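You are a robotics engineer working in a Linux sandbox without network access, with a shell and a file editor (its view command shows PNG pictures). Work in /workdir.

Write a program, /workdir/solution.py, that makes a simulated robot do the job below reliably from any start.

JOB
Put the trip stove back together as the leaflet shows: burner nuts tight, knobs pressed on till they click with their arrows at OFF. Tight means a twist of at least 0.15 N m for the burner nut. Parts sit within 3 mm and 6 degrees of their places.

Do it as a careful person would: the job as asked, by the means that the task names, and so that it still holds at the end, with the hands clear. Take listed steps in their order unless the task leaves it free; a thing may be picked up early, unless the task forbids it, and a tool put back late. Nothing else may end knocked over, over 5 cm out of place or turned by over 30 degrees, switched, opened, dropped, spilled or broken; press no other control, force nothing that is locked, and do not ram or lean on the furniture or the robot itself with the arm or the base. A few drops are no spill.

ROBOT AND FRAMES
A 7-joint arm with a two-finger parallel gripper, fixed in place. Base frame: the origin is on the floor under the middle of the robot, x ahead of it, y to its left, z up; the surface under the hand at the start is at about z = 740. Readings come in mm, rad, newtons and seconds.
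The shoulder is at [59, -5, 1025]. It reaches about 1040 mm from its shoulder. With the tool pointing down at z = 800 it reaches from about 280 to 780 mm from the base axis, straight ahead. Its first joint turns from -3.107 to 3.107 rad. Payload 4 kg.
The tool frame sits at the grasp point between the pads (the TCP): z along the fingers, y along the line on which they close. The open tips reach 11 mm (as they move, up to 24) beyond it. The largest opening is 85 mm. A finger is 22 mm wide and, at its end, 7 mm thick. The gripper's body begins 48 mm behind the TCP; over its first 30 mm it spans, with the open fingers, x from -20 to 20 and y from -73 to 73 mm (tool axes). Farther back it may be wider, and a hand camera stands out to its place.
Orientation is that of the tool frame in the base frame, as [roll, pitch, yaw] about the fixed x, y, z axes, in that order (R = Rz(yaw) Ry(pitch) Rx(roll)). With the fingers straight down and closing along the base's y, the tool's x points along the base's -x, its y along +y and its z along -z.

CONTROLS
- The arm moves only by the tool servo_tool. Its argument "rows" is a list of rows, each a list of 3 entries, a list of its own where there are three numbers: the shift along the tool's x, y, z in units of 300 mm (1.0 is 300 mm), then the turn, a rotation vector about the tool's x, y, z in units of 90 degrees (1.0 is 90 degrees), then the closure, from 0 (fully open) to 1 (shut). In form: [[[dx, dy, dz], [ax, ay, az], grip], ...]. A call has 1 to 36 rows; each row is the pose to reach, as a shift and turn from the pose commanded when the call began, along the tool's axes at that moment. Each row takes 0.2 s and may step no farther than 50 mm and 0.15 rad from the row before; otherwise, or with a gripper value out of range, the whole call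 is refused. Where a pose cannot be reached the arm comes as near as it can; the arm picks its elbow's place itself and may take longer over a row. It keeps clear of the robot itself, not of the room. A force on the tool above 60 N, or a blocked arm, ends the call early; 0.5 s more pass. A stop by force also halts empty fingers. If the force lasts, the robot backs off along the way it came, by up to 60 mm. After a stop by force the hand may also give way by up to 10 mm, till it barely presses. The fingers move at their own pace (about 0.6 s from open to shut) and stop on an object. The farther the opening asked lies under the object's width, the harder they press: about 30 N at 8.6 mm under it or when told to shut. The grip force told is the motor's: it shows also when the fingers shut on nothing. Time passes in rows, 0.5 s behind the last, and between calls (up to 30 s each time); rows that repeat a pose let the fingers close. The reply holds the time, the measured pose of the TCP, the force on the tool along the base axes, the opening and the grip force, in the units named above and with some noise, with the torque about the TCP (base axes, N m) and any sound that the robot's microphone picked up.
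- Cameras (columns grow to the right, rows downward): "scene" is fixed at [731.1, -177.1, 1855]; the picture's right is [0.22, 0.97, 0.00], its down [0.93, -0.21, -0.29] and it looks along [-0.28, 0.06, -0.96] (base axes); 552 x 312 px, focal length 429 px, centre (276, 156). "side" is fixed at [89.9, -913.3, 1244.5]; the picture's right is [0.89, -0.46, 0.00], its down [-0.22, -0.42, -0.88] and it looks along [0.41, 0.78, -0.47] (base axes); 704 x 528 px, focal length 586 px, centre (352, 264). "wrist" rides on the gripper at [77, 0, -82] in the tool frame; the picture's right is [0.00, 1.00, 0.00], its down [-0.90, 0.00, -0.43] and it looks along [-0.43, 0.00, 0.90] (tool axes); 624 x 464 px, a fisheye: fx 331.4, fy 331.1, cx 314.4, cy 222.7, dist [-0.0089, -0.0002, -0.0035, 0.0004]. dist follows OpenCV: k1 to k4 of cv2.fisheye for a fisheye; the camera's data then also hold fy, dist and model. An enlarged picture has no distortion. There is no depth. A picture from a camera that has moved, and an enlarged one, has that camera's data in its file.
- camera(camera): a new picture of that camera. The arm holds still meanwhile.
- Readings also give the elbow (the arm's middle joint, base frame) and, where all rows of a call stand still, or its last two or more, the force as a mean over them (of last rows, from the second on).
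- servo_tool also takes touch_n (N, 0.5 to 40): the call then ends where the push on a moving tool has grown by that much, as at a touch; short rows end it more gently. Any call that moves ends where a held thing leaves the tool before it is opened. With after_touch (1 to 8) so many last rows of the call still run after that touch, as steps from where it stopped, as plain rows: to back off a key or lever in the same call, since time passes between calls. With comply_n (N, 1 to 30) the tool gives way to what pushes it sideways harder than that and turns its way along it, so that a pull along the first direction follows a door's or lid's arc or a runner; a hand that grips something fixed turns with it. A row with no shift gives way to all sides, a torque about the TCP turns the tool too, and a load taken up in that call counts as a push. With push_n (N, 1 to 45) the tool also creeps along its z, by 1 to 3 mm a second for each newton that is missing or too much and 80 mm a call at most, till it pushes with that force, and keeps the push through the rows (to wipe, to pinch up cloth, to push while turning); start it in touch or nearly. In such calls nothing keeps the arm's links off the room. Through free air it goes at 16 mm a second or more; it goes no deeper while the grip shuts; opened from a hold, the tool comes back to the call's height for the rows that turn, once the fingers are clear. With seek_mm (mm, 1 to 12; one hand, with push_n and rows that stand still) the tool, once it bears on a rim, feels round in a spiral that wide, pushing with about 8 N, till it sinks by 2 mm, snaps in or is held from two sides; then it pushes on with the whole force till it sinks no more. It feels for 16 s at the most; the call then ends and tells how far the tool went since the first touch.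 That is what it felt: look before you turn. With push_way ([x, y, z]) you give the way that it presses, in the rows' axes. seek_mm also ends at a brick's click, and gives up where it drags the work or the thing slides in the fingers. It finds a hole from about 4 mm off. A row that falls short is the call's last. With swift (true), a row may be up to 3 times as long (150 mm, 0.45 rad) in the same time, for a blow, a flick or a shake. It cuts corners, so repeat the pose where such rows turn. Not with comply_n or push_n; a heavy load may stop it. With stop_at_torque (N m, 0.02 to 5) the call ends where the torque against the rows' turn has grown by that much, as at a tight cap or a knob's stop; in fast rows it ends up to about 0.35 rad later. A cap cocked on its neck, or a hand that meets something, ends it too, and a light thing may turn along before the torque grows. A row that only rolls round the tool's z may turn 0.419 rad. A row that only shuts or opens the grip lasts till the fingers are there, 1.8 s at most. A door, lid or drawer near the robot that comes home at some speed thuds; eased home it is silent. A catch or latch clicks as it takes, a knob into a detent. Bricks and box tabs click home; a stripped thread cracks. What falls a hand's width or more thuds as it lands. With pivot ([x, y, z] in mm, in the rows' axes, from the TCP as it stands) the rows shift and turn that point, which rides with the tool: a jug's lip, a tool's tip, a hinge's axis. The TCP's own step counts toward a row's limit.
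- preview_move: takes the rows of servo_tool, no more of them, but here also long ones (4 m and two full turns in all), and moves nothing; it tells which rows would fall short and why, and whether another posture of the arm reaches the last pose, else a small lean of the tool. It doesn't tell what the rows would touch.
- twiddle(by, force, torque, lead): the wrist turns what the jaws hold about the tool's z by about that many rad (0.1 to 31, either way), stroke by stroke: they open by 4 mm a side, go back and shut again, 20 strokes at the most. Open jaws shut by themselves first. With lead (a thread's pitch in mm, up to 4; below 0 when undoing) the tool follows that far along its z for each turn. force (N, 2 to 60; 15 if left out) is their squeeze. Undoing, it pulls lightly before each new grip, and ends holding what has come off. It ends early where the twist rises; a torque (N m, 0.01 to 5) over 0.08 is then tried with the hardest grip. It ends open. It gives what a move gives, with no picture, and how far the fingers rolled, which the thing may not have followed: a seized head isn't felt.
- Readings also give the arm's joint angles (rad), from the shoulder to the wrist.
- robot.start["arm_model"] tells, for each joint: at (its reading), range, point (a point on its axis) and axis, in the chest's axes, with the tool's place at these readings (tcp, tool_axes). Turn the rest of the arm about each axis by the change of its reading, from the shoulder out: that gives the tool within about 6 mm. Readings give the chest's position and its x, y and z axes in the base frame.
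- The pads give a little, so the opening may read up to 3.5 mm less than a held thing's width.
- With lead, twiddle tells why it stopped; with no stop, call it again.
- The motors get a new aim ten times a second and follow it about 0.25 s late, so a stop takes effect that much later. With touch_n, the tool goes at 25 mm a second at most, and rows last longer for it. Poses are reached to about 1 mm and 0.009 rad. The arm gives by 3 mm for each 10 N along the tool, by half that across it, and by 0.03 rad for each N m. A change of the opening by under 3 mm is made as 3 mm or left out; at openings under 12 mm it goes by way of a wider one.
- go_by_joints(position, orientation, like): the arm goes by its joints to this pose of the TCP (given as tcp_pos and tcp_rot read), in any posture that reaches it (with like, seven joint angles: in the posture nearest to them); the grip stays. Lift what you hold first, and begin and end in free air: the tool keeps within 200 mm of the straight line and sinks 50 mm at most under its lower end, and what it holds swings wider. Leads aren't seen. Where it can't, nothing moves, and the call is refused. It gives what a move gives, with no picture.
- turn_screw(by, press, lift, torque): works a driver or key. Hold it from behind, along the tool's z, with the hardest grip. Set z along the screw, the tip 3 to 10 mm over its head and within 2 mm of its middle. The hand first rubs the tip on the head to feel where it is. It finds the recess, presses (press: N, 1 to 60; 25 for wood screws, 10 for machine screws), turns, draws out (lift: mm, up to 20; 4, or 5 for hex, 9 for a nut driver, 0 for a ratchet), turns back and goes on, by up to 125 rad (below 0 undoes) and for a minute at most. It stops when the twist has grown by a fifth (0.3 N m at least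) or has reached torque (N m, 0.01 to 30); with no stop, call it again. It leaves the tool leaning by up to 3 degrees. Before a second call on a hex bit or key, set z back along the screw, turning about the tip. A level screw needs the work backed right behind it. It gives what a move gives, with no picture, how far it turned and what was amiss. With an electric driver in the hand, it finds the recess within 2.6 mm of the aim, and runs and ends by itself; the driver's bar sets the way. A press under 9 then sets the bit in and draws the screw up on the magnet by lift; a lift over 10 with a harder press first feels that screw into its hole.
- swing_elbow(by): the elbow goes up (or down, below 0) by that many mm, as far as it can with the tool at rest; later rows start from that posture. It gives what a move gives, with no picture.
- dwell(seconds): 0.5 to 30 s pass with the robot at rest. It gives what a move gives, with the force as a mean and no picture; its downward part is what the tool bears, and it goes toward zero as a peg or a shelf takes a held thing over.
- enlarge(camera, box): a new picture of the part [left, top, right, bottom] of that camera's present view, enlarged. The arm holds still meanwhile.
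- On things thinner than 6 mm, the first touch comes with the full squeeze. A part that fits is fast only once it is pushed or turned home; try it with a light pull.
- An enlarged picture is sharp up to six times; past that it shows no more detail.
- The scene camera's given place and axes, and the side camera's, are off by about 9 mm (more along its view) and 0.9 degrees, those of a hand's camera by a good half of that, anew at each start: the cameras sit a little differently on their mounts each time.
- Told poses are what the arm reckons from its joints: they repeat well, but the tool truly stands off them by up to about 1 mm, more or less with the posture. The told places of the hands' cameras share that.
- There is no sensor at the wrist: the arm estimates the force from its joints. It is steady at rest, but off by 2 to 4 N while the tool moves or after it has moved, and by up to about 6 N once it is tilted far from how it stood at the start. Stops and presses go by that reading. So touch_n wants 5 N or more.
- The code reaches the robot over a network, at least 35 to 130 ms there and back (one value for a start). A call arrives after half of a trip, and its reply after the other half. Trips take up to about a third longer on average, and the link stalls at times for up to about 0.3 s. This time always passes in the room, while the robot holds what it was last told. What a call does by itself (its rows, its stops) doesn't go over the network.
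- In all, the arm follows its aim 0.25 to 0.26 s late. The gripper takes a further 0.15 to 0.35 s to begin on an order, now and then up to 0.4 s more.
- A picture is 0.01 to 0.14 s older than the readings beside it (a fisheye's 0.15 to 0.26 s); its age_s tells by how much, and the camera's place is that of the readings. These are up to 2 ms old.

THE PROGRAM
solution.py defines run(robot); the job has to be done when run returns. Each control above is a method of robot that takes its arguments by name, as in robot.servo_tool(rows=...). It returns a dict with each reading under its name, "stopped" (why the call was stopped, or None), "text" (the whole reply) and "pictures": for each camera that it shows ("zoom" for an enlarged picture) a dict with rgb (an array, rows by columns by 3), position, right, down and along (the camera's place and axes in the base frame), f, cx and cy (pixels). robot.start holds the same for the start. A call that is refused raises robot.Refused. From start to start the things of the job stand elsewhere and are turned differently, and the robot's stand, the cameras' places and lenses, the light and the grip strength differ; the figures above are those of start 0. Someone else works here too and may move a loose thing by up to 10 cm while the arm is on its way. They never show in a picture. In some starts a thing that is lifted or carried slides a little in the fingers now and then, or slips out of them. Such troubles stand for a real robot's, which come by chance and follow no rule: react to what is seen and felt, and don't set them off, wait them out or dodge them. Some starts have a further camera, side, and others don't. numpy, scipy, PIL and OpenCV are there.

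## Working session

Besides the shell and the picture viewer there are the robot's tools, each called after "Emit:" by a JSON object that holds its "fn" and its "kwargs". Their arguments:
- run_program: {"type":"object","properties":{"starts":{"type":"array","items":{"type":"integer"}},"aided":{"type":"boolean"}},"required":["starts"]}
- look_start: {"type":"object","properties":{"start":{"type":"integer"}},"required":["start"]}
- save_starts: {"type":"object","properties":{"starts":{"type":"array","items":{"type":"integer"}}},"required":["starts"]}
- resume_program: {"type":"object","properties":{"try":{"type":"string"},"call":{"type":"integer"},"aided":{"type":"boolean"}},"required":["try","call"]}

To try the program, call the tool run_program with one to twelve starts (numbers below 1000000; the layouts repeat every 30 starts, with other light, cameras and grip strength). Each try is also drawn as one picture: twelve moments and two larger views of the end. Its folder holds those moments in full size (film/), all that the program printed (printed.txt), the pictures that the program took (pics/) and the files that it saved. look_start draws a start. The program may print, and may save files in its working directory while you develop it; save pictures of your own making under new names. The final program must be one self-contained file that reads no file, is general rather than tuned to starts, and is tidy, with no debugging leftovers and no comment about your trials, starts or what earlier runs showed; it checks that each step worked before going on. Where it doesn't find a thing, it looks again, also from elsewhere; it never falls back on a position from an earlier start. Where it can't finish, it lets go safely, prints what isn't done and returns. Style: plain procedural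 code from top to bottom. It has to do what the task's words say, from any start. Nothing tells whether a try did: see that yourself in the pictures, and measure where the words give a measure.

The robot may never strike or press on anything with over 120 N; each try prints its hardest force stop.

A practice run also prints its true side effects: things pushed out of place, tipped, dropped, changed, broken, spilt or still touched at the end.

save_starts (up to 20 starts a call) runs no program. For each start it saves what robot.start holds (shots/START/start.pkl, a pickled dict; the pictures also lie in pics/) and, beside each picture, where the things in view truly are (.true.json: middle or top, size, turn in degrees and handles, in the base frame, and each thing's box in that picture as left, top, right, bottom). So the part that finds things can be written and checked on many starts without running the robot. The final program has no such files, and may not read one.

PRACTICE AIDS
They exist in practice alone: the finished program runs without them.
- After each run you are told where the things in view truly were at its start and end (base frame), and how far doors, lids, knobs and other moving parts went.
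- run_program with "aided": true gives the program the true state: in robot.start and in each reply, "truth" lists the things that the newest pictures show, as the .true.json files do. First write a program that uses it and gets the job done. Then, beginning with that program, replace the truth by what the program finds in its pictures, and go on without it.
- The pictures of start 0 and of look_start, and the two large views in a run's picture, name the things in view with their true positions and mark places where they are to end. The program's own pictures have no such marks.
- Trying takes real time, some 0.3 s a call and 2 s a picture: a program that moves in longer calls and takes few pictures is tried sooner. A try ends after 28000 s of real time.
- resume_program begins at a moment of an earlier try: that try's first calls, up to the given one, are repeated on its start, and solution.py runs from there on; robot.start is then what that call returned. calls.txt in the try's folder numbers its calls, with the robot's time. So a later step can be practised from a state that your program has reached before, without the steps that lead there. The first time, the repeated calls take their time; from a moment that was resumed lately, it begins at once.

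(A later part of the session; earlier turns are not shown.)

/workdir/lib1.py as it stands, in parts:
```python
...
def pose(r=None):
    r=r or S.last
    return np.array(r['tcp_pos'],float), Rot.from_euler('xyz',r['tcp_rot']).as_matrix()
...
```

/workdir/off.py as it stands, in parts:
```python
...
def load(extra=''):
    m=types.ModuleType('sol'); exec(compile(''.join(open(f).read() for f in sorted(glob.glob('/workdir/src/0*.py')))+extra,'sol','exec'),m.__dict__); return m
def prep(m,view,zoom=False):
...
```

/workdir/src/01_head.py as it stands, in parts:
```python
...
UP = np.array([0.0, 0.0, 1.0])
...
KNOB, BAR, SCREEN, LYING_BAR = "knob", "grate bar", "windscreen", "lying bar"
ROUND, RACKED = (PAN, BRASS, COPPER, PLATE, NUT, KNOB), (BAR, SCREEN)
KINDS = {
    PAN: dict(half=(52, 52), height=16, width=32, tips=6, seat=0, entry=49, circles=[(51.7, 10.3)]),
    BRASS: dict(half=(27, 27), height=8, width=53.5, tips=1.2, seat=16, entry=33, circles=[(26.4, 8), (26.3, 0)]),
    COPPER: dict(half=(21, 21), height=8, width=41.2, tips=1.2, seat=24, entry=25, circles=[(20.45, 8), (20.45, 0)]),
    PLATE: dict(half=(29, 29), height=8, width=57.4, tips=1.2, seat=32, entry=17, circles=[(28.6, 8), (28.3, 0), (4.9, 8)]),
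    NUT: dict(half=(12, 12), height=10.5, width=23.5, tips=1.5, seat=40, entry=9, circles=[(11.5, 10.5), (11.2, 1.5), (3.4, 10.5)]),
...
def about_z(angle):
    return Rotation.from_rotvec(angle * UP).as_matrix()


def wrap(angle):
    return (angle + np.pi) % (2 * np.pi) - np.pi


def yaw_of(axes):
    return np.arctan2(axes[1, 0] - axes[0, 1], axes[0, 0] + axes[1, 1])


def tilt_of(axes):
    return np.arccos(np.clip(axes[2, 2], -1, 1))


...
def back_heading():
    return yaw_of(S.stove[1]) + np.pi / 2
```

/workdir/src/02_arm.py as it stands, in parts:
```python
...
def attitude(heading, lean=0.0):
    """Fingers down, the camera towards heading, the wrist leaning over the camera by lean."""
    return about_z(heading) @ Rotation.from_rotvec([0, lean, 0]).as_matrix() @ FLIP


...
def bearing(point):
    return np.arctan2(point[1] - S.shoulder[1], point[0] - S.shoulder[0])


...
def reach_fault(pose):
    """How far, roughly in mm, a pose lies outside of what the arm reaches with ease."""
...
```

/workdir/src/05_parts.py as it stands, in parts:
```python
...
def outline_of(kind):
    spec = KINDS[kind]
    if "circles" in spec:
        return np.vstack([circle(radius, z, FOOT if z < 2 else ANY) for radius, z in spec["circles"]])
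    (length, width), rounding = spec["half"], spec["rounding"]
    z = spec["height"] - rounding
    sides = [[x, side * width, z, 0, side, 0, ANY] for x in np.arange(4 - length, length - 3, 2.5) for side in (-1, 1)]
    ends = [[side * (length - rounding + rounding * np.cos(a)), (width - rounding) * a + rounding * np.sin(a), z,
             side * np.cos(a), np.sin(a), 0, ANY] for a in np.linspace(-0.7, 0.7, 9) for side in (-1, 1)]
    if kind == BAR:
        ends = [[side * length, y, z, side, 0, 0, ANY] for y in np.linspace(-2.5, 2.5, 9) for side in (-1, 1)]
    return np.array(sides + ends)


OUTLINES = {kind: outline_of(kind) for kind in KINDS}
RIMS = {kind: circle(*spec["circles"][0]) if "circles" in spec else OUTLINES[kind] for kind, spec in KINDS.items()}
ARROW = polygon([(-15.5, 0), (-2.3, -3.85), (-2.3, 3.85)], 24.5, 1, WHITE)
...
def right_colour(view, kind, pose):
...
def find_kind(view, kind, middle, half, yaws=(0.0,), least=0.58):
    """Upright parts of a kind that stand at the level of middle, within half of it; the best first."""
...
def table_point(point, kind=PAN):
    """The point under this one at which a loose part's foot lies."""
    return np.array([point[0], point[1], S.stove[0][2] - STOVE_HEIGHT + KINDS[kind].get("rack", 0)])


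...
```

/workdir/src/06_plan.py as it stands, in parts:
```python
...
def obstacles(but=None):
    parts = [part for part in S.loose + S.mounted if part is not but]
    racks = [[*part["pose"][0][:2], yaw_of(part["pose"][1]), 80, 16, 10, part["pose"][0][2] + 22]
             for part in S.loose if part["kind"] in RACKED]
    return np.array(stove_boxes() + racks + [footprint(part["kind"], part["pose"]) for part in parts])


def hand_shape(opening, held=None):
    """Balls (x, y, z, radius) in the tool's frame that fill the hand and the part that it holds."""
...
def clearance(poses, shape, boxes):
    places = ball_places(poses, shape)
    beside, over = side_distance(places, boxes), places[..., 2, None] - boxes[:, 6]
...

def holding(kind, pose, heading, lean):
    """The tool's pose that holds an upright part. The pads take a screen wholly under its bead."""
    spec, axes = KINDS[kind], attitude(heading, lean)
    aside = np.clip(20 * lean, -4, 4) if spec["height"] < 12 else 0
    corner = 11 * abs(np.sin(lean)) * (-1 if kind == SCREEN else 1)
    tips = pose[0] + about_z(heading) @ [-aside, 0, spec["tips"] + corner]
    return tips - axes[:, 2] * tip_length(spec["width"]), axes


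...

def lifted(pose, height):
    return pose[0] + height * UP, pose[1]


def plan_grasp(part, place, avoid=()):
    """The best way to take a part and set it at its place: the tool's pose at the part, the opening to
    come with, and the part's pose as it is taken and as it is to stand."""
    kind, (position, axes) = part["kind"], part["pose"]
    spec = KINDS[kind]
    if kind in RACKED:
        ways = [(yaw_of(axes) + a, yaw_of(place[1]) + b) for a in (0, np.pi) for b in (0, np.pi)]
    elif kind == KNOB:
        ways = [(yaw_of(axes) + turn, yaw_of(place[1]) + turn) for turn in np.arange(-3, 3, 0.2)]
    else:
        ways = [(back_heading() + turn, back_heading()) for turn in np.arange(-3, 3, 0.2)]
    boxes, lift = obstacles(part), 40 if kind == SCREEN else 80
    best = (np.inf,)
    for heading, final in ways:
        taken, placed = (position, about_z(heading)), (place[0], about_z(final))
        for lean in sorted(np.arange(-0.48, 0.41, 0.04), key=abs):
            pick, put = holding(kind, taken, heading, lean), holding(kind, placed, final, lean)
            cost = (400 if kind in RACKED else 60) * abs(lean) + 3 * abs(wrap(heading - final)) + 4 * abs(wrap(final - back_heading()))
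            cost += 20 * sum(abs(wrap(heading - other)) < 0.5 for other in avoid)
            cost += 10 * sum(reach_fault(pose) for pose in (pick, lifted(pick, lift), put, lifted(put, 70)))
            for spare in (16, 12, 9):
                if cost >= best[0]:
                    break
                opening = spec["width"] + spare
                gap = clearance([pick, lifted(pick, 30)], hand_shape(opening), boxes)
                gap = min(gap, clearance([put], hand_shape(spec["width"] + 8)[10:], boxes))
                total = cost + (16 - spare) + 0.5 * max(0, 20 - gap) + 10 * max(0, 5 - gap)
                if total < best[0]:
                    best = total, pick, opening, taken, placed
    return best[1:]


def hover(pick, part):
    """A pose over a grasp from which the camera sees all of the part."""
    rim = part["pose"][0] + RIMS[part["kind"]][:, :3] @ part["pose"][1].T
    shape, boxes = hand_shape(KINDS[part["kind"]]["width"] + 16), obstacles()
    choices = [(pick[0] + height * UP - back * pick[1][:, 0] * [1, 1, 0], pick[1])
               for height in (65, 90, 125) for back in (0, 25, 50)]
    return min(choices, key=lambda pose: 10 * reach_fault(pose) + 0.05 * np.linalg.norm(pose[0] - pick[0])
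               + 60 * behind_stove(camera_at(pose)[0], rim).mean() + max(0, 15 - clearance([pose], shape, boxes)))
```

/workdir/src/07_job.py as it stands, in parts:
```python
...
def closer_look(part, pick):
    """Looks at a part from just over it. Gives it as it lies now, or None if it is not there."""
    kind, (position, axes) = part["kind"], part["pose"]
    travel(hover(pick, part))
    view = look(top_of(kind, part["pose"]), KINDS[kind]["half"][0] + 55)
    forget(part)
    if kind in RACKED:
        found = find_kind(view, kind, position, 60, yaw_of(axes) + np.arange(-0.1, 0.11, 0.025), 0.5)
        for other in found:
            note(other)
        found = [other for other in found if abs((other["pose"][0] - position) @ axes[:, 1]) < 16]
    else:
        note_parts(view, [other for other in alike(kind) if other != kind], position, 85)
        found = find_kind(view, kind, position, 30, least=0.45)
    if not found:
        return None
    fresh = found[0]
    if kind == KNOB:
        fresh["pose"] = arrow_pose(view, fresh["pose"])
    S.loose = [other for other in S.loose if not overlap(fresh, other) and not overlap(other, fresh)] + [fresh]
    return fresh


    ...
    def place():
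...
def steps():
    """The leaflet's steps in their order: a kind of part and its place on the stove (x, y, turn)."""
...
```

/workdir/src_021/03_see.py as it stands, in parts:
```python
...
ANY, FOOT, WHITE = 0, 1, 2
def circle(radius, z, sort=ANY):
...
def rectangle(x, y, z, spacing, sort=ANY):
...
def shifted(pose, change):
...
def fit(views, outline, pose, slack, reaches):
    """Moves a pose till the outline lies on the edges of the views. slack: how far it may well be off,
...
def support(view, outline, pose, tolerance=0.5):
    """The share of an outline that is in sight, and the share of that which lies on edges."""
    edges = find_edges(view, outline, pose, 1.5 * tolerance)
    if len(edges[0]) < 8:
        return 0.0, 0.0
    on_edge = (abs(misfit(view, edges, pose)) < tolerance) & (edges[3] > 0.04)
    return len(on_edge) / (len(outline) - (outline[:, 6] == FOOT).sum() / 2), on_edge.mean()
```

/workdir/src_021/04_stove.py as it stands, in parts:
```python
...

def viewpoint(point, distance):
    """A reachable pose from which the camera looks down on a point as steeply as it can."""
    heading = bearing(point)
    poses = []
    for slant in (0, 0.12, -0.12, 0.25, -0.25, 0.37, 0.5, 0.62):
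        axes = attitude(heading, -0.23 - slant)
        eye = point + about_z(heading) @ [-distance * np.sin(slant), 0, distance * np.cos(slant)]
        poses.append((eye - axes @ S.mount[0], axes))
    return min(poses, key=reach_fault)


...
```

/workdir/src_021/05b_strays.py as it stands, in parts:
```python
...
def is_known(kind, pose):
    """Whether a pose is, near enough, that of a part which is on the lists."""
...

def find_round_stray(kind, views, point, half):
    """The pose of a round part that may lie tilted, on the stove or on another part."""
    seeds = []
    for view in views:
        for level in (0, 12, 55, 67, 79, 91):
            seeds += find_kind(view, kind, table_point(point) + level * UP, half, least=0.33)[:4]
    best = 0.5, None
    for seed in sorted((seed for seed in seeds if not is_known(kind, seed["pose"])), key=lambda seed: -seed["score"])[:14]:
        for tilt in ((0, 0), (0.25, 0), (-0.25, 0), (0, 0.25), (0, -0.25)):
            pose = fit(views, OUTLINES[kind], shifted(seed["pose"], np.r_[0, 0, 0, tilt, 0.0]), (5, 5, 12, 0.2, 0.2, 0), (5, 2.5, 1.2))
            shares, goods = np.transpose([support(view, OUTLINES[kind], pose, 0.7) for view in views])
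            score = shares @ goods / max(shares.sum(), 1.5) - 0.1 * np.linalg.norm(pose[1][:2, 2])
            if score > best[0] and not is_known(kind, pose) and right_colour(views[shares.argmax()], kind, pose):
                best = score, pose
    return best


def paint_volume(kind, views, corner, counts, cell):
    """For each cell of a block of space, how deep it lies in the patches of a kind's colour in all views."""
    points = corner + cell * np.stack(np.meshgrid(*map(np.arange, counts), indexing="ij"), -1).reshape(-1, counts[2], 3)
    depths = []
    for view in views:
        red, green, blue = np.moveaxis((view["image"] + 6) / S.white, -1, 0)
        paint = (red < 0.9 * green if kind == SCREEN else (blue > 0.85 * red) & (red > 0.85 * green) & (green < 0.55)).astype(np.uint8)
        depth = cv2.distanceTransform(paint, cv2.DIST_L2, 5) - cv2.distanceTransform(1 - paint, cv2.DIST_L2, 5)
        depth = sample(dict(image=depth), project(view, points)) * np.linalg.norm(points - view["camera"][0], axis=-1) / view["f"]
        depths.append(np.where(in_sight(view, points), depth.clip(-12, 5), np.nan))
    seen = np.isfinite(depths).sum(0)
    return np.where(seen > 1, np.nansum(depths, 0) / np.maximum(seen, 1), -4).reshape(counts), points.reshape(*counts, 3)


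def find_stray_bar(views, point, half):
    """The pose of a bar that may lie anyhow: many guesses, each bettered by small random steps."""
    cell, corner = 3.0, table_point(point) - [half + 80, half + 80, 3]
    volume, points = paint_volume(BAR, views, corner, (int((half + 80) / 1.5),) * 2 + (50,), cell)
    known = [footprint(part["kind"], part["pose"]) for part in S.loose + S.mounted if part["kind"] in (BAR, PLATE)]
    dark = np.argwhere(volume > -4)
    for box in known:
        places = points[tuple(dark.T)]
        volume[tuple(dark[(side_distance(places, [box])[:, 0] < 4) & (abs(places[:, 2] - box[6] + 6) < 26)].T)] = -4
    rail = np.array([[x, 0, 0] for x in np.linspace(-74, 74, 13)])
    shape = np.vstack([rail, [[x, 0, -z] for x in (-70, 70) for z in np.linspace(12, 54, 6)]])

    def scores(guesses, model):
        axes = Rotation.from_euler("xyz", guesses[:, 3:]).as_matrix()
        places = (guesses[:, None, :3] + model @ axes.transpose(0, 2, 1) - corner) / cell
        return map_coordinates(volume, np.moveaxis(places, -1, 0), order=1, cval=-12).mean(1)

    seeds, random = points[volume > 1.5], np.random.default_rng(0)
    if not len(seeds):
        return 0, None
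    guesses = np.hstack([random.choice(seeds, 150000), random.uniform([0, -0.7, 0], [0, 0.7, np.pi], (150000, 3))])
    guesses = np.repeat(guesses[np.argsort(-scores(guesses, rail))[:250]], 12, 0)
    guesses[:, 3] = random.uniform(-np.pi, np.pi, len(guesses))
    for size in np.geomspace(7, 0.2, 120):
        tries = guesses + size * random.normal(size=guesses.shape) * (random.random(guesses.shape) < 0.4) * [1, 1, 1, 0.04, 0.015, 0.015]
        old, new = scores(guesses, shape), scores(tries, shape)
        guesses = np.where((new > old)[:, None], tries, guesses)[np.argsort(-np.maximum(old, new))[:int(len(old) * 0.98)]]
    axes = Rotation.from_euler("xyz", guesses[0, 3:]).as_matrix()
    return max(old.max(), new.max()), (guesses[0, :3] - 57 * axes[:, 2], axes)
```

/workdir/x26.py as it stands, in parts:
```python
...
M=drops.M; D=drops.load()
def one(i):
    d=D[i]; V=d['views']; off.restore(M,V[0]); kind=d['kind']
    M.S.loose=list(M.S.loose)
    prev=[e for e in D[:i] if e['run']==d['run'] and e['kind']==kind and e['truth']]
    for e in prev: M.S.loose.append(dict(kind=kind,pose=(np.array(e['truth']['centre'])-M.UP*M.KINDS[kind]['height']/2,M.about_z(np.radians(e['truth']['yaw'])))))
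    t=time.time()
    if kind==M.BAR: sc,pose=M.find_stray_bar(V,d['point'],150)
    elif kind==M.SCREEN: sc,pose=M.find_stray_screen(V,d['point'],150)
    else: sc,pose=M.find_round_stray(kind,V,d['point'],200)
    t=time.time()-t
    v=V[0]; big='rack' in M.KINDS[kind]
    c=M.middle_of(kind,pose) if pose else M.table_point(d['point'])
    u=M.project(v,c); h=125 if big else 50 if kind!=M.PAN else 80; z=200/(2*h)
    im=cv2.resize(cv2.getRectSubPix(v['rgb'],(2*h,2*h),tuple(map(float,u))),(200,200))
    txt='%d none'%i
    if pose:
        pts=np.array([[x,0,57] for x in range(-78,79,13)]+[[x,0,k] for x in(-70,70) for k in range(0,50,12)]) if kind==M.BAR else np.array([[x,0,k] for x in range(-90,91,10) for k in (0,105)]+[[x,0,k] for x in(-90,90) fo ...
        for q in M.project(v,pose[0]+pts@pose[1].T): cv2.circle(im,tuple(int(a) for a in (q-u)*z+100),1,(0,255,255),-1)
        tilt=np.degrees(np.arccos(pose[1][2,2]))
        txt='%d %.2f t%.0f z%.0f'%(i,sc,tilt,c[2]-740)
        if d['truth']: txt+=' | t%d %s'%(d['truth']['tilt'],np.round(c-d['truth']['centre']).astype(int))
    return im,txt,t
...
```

```bash
cd /workdir && cat > ed.py <<'EOF'
def sub(f, a, b, n=1):
    f='/workdir/src/'+f
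    import glob
    f=glob.glob(f+'*')[0] if not f.endswith('.py') else f
    s=open(f).read()
    assert a in s, (f,a)
    s=s.replace(a,b) if n==0 else s.replace(a,b,n)
    open(f,'w').write(s)
EOF
python3 - <<'EOF'
from ed import sub
sub('03_','''    return len(on_edge) / (len(outline) - (outline[:, 6] == FOOT).sum() / 2), on_edge.mean()
''','''    return len(on_edge) / (len(outline) - (outline[:, 6] == FOOT).sum() / 2), on_edge.mean()


def agreement(views, outline, pose, tolerance):
    """How well an outline lies on the edges of all views, from 0 to 1. Of three, two have to show it."""
    shares, goods = np.transpose([support(view, outline, pose, tolerance) for view in views])
    return shares @ goods / max(shares.sum(), 0.75 * len(views) - 0.74)


def best_fit(views, outline, pose, starts, slack, tolerance):
    """The best of the fits that begin at some shifts from a pose, and how well it agrees."""
    poses = [fit(views, outline, shifted(pose, np.r_[start, 0, 0, 0.0]), slack, (2.5, 1.2, 0.6)) for start in starts]
    scores = [agreement(views, outline, pose, tolerance) for pose in poses]
    return poses[int(np.argmax(scores))], max(scores)
''')
sub('04_','''def viewpoint(point, distance):
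    """A reachable pose from which the camera looks down on a point as steeply as it can."""
    heading = bearing(point)
    poses = []
    for slant in (0, 0.12, -0.12, 0.25, -0.25, 0.37, 0.5, 0.62):
''','''def viewpoint(point, distance, slants=(0, 0.12, -0.12, 0.25, -0.25, 0.37, 0.5, 0.62)):
    """A pose from which the camera looks down on a point, at the first of the slants that is within reach."""
    heading = bearing(point)
    poses = []
    for slant in slants:
''')
sub('05_p','''    if "circles" in spec:
        return np.vstack([circle(radius, z, FOOT if z < 2 else ANY) for radius, z in spec["circles"]])
''','''    if kind in ROUND:
        return np.vstack([circle(radius, z, FOOT if z < 2 else ANY) for radius, z in spec["circles"]])
    if kind == LYING_BAR:
        legs = [[x + 3.5 * side, -y, 5, side, 0, 0, ANY] for x in (-70, 70) for side in (-1, 1) for y in range(12, 52, 2)]
        return np.vstack([rectangle(78, 6, 10, 5), rectangle(78, 6, 0, 5, FOOT), legs])
''')
sub('05_p','''if "circles" in spec else OUTLINES[kind] for''','''if kind in ROUND else OUTLINES[kind] for''')
sub('06_','''    """The tool's pose that holds an upright part. The pads take a screen wholly under its bead."""
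    spec, axes = KINDS[kind], attitude(heading, lean)
''','''    """The tool's pose that holds a part, heading along its x. The pads take a screen wholly under its bead."""
    spec, axes = KINDS[kind], pose[1] @ attitude(0, lean)
''')
sub('06_','def holding(kind, pose, heading, lean):','def holding(kind, pose, lean):')
sub('06_','tips = pose[0] + about_z(heading) @ [-aside','tips = pose[0] + pose[1] @ [-aside')
s=open('src/06_plan.py').read()
a=s.index('def plan_grasp'); b=s.index('def hover')
s=s[:a]+'''def plan_grasp(part, place, avoid=()):
    """The best way to take a part and set it at a place: the tool's pose at the part, the opening to
    come with, and the part's pose as it is taken and as it is to stand."""
    kind, (position, axes) = part["kind"], part["pose"]
    width, yaw, circuit = KINDS[kind]["width"], yaw_of(axes), np.arange(-3, 3, 0.2)
    if kind == KNOB:
        ways = [(turn, yaw_of(place[1]) + turn) for turn in circuit]
    elif kind in ROUND:
        ways = [(back_heading() + turn - yaw, back_heading()) for turn in circuit]
    elif kind in RACKED:
        ways = [(turn, yaw_of(place[1]) + other) for turn in (0, np.pi) for other in (0, np.pi)]
    else:
        ways = [(turn, yaw_of(place[1]) + turn + other) for turn in (0, np.pi) for other in (0, -0.5, 0.5)]
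    boxes, lift = obstacles(part), 40 if kind == SCREEN else 80
    best = (np.inf,)
    for turn, final in ways:
        taken, placed = (position, axes @ about_z(turn)), (place[0], about_z(final))
        for lean in sorted(np.arange(-0.48, 0.41, 0.04), key=abs):
            pick, put = holding(kind, taken, lean), holding(kind, placed, lean)
            cost = (60 if kind in ROUND else 400) * abs(lean) + 3 * abs(wrap(yaw + turn - final))
            cost += 4 * abs(wrap(final - back_heading())) + 20 * sum(abs(wrap(yaw + turn - other)) < 0.5 for other in avoid)
            cost += 10 * sum(reach_fault(pose) for pose in (pick, lifted(pick, lift), put, lifted(put, 70)))
            for spare in (16, 12, 9):
                if cost >= best[0]:
                    break
                gap = clearance([pick, lifted(pick, 30)], hand_shape(width + spare), boxes)
                gap = min(gap, clearance([put], hand_shape(width + 8)[10:], boxes))
                total = cost + (16 - spare) + 0.5 * max(0, 20 - gap) + 10 * max(0, 5 - gap)
                if total < best[0]:
                    best = total, pick, width + spare, taken, placed
    return best[1:]


'''+s[b:]
open('src/06_plan.py','w').write(s)
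EOF
grep -n "holding(" src/*.py
```

```text
src/06_plan.py:104:def holding(kind, pose, lean):
src/06_plan.py:146:            pick, put = holding(kind, taken, lean), holding(kind, placed, lean)
src/07_job.py:215:    lower_to(holding(kind, spot, heading, -held["pitch"])[0][2], 7)
src/07_job.py:273:    tool = holding(NUT, (np.array([*place[0][:2], foot + 1.5]), None), back_heading(), 0)
```

```bash
cd /workdir && python3 - <<'EOF'
from ed import sub
sub('06_','''        ways = [(turn, yaw_of(place[1]) + turn) for turn in circuit]''','''        ways = [(0, turn, yaw_of(place[1]) + turn) for turn in circuit]''')
sub('06_','''[(back_heading() + turn - yaw, back_heading())''','''[(0, back_heading() + turn - yaw, back_heading())''')
sub('06_','''[(turn, yaw_of(place[1]) + other) for turn''','''[(0, turn, yaw_of(place[1]) + other) for turn''')
sub('06_','''        ways = [(turn, yaw_of(place[1]) + turn + other) for turn in (0, np.pi) for other in (0, -0.5, 0.5)]
''','''        ways = [(along, turn, yaw_of(place[1]) + turn + other)
                for along in (0, -20, 20, -40, 40) for turn in (0, np.pi) for other in (0, -0.5, 0.5)]
''')
sub('06_','''    for turn, final in ways:
        taken, placed = (position, axes @ about_z(turn)), (place[0], about_z(final))
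''','''    for along, turn, final in ways:
        taken, placed = (position + along * axes[:, 0], axes @ about_z(turn)), (place[0], about_z(final))
''')
sub('06_','''abs(lean) + 3 * abs(wrap(yaw + turn - final))''','''abs(lean) + 3 * abs(wrap(yaw + turn - final)) + abs(along) / 5''')
sub('06_','''def lifted(pose, height):
    return pose[0] + height * UP, pose[1]''','''def lifted(pose, height, line=UP):
    return pose[0] + height * line, pose[1]''')
s=open('src/05b_strays.py').read()
a=s.index('def find_round_stray'); b=s.index('def paint_volume')
s=s[:a]+'''def find_fallen_round(kind, views, point, half):
    """A round part that may lie tilted, on the stove or on another part, or None."""
    seeds = []
    for view in views:
        for level in (0, 12, 55, 67, 79, 91):
            seeds += find_kind(view, kind, table_point(point) + level * UP, half, least=0.33)[:4]
    found = []
    for seed in sorted((seed for seed in seeds if not is_known(kind, seed["pose"])), key=lambda seed: -seed["score"])[:14]:
        for tilt in ((0, 0), (0.25, 0), (-0.25, 0), (0, 0.25), (0, -0.25)):
            pose = shifted(seed["pose"], np.r_[0, 0, 0, tilt, 0.0])
            pose = fit(views, OUTLINES[kind], pose, (5, 5, 12, 0.2, 0.2, 0), (5, 2.5, 1.2))
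            score = agreement(views, OUTLINES[kind], pose, 0.7) - 0.1 * tilt_of(pose[1])
            if score > 0.5 and not is_known(kind, pose) and any(right_colour(view, kind, pose) for view in views):
                found.append(dict(kind=kind, pose=pose, score=score))
    return max(found, key=lambda part: part["score"], default=None)


'''+s[b:]
s=s.replace('''def find_stray_bar(views, point, half):
    """The pose of a bar that may lie anyhow: many guesses, each bettered by small random steps."""''','''def find_fallen_bar(views, point, half):
    """A bar that may lie anyhow, or None: many guesses, each bettered by small random steps."""''')
s=s.replace('''        return 0, None
''','''        return None
''')
s=s.replace('''    axes = Rotation.from_euler("xyz", guesses[0, 3:]).as_matrix()
    return max(old.max(), new.max()), (guesses[0, :3] - 57 * axes[:, 2], axes)
''','''    kind, axes = BAR, Rotation.from_euler("xyz", guesses[0, 3:]).as_matrix()
    if tilt_of(axes) > 0.85:
        side = np.copysign(1, axes[2, 1])
        kind, axes = LYING_BAR, axes @ [[-side, 0, 0], [0, 0, side], [0, 1, 0]]
    pose = guesses[0, :3] - (57 if kind == BAR else 5) * axes[:, 2], axes
    pose = fit(views, OUTLINES[kind], pose, (2, 2, 2, 0.05, 0.03, 0.02), (3, 1.5))
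    return dict(kind=kind, pose=pose, score=agreement(views, OUTLINES[kind], pose, 1.0), vol=max(old.max(), new.max()))
''')
open('src/05b_strays.py','w').write(s)
s=open('x26.py').read()
s=s.replace('''    if kind==M.BAR: sc,pose=M.find_stray_bar(V,d['point'],150)
    elif kind==M.SCREEN: sc,pose=M.find_stray_screen(V,d['point'],150)
    else: sc,pose=M.find_round_stray(kind,V,d['point'],200)
''','''    if kind==M.BAR: p=M.find_fallen_bar(V,d['point'],150)
    elif kind==M.SCREEN: p=M.find_fallen_screen(V,d['point'],150)
    else: p=M.find_fallen_round(kind,V,d['point'],200)
    sc,pose=(p['score'],p['pose']) if p else (0,None)
    if p: kind=p['kind']
''').replace("big='rack' in M.KINDS[kind]","big=kind not in M.ROUND").replace("if big else M.RIMS","if kind==M.SCREEN else M.RIMS")
s=s.replace("        if d['truth']: txt+=","        if kind==M.LYING_BAR: c=c-25.5*pose[1][:,1]; txt+=' L'\n        txt+=' v%.1f'%p.get('vol',0)\n        if d['truth']: txt+=").replace("np.round(c-d['truth']['centre']).astype(int)","np.round(c-d['truth']['centre'],1)")
open('x26.py','w').write(s)
EOF
time python3 x26.py bar | tr ';' '\n'
```

```text
13 0.79 t15 z5 L v2.7 | t106 [ 1.4  0.2 -1.6]
 14 0.73 t11 z7 L v3.2 | t102 [ 1.2 -0.7 -2.2]
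 28 0.19 t41 z96 L v0.7 | t0 [-69.2 155.7  55.9]
 29 0.15 t53 z112 L v0.4 | t7 [-89.8 173.1  57.1]
 44 0.81 t7 z10 L v3.1 | t98 [-0.6 -0.9 -1.4]
 45 0.43 t77 z14 L v3.6 | t100 [-2.2 54.4 12.3]
 59 0.84 t18 z41 v0.8 | t0 [-5.5  5.8  2. ]
 60 0.82 t8 z24 L v1.5 | t87 [ 0.9 -0.5  0.7]
 74 0.78 t26 z36 L v3.4 | t87 [ 0.5 -0.5 -2.2]
 75 0.80 t27 z37 L v2.9 | t180 [-12.2  55.5   4.2]
 90 0.82 t16 z41 v1.2 | t0 [-0.1  7.1  2.1]
 91 0.20 t54 z67 L v0.8 | t8 [-42.4 157.2  24.1]
 104 0.27 t39 z93 L v1.3 | t8 [-105.3  174.    51.8]
 105 0.82 t2 z59 L v3.5 | t90 [-0.4 -0.5 -2. ]
 118 0.83 t31 z43 L v2.3 | t95 [-0.2 -0.1 -1.8]
 119 0.81 t21 z36 L v2.4 | t90 [ 0.2 -0.1 -0.1]
 133 0.80 t0 z39 v1.4 | t6 [ 1.   3.4 -0.9]
 134 0.86 t17 z41 v1.5 | t8 [ 0.5 -3.9  0.9]
 148 0.09 t72 z63 L v1.6 | t10 [ 70.8 189.7  54.7]
 149 0.69 t11 z32 v2.1 | t180 [20.4 21.2  0.9]
 160 0.80 t6 z11 L v2.9 | t80 [ 0.3 -0.2 -0.2]
 161 0.79 t2 z12 L v2.6 | t90 [ 0.5  0.4 -0. ]
 175 0.84 t1 z5 L v1.6 | t90 [0.4 0.5 0.4]
 176 0.80 t4 z12 L v2.0 | t90 [0.9 0.7 0.4]
time 1.9378732244173686
real	0m26.936s
user	0m45.017s
sys	0m3.717s
```

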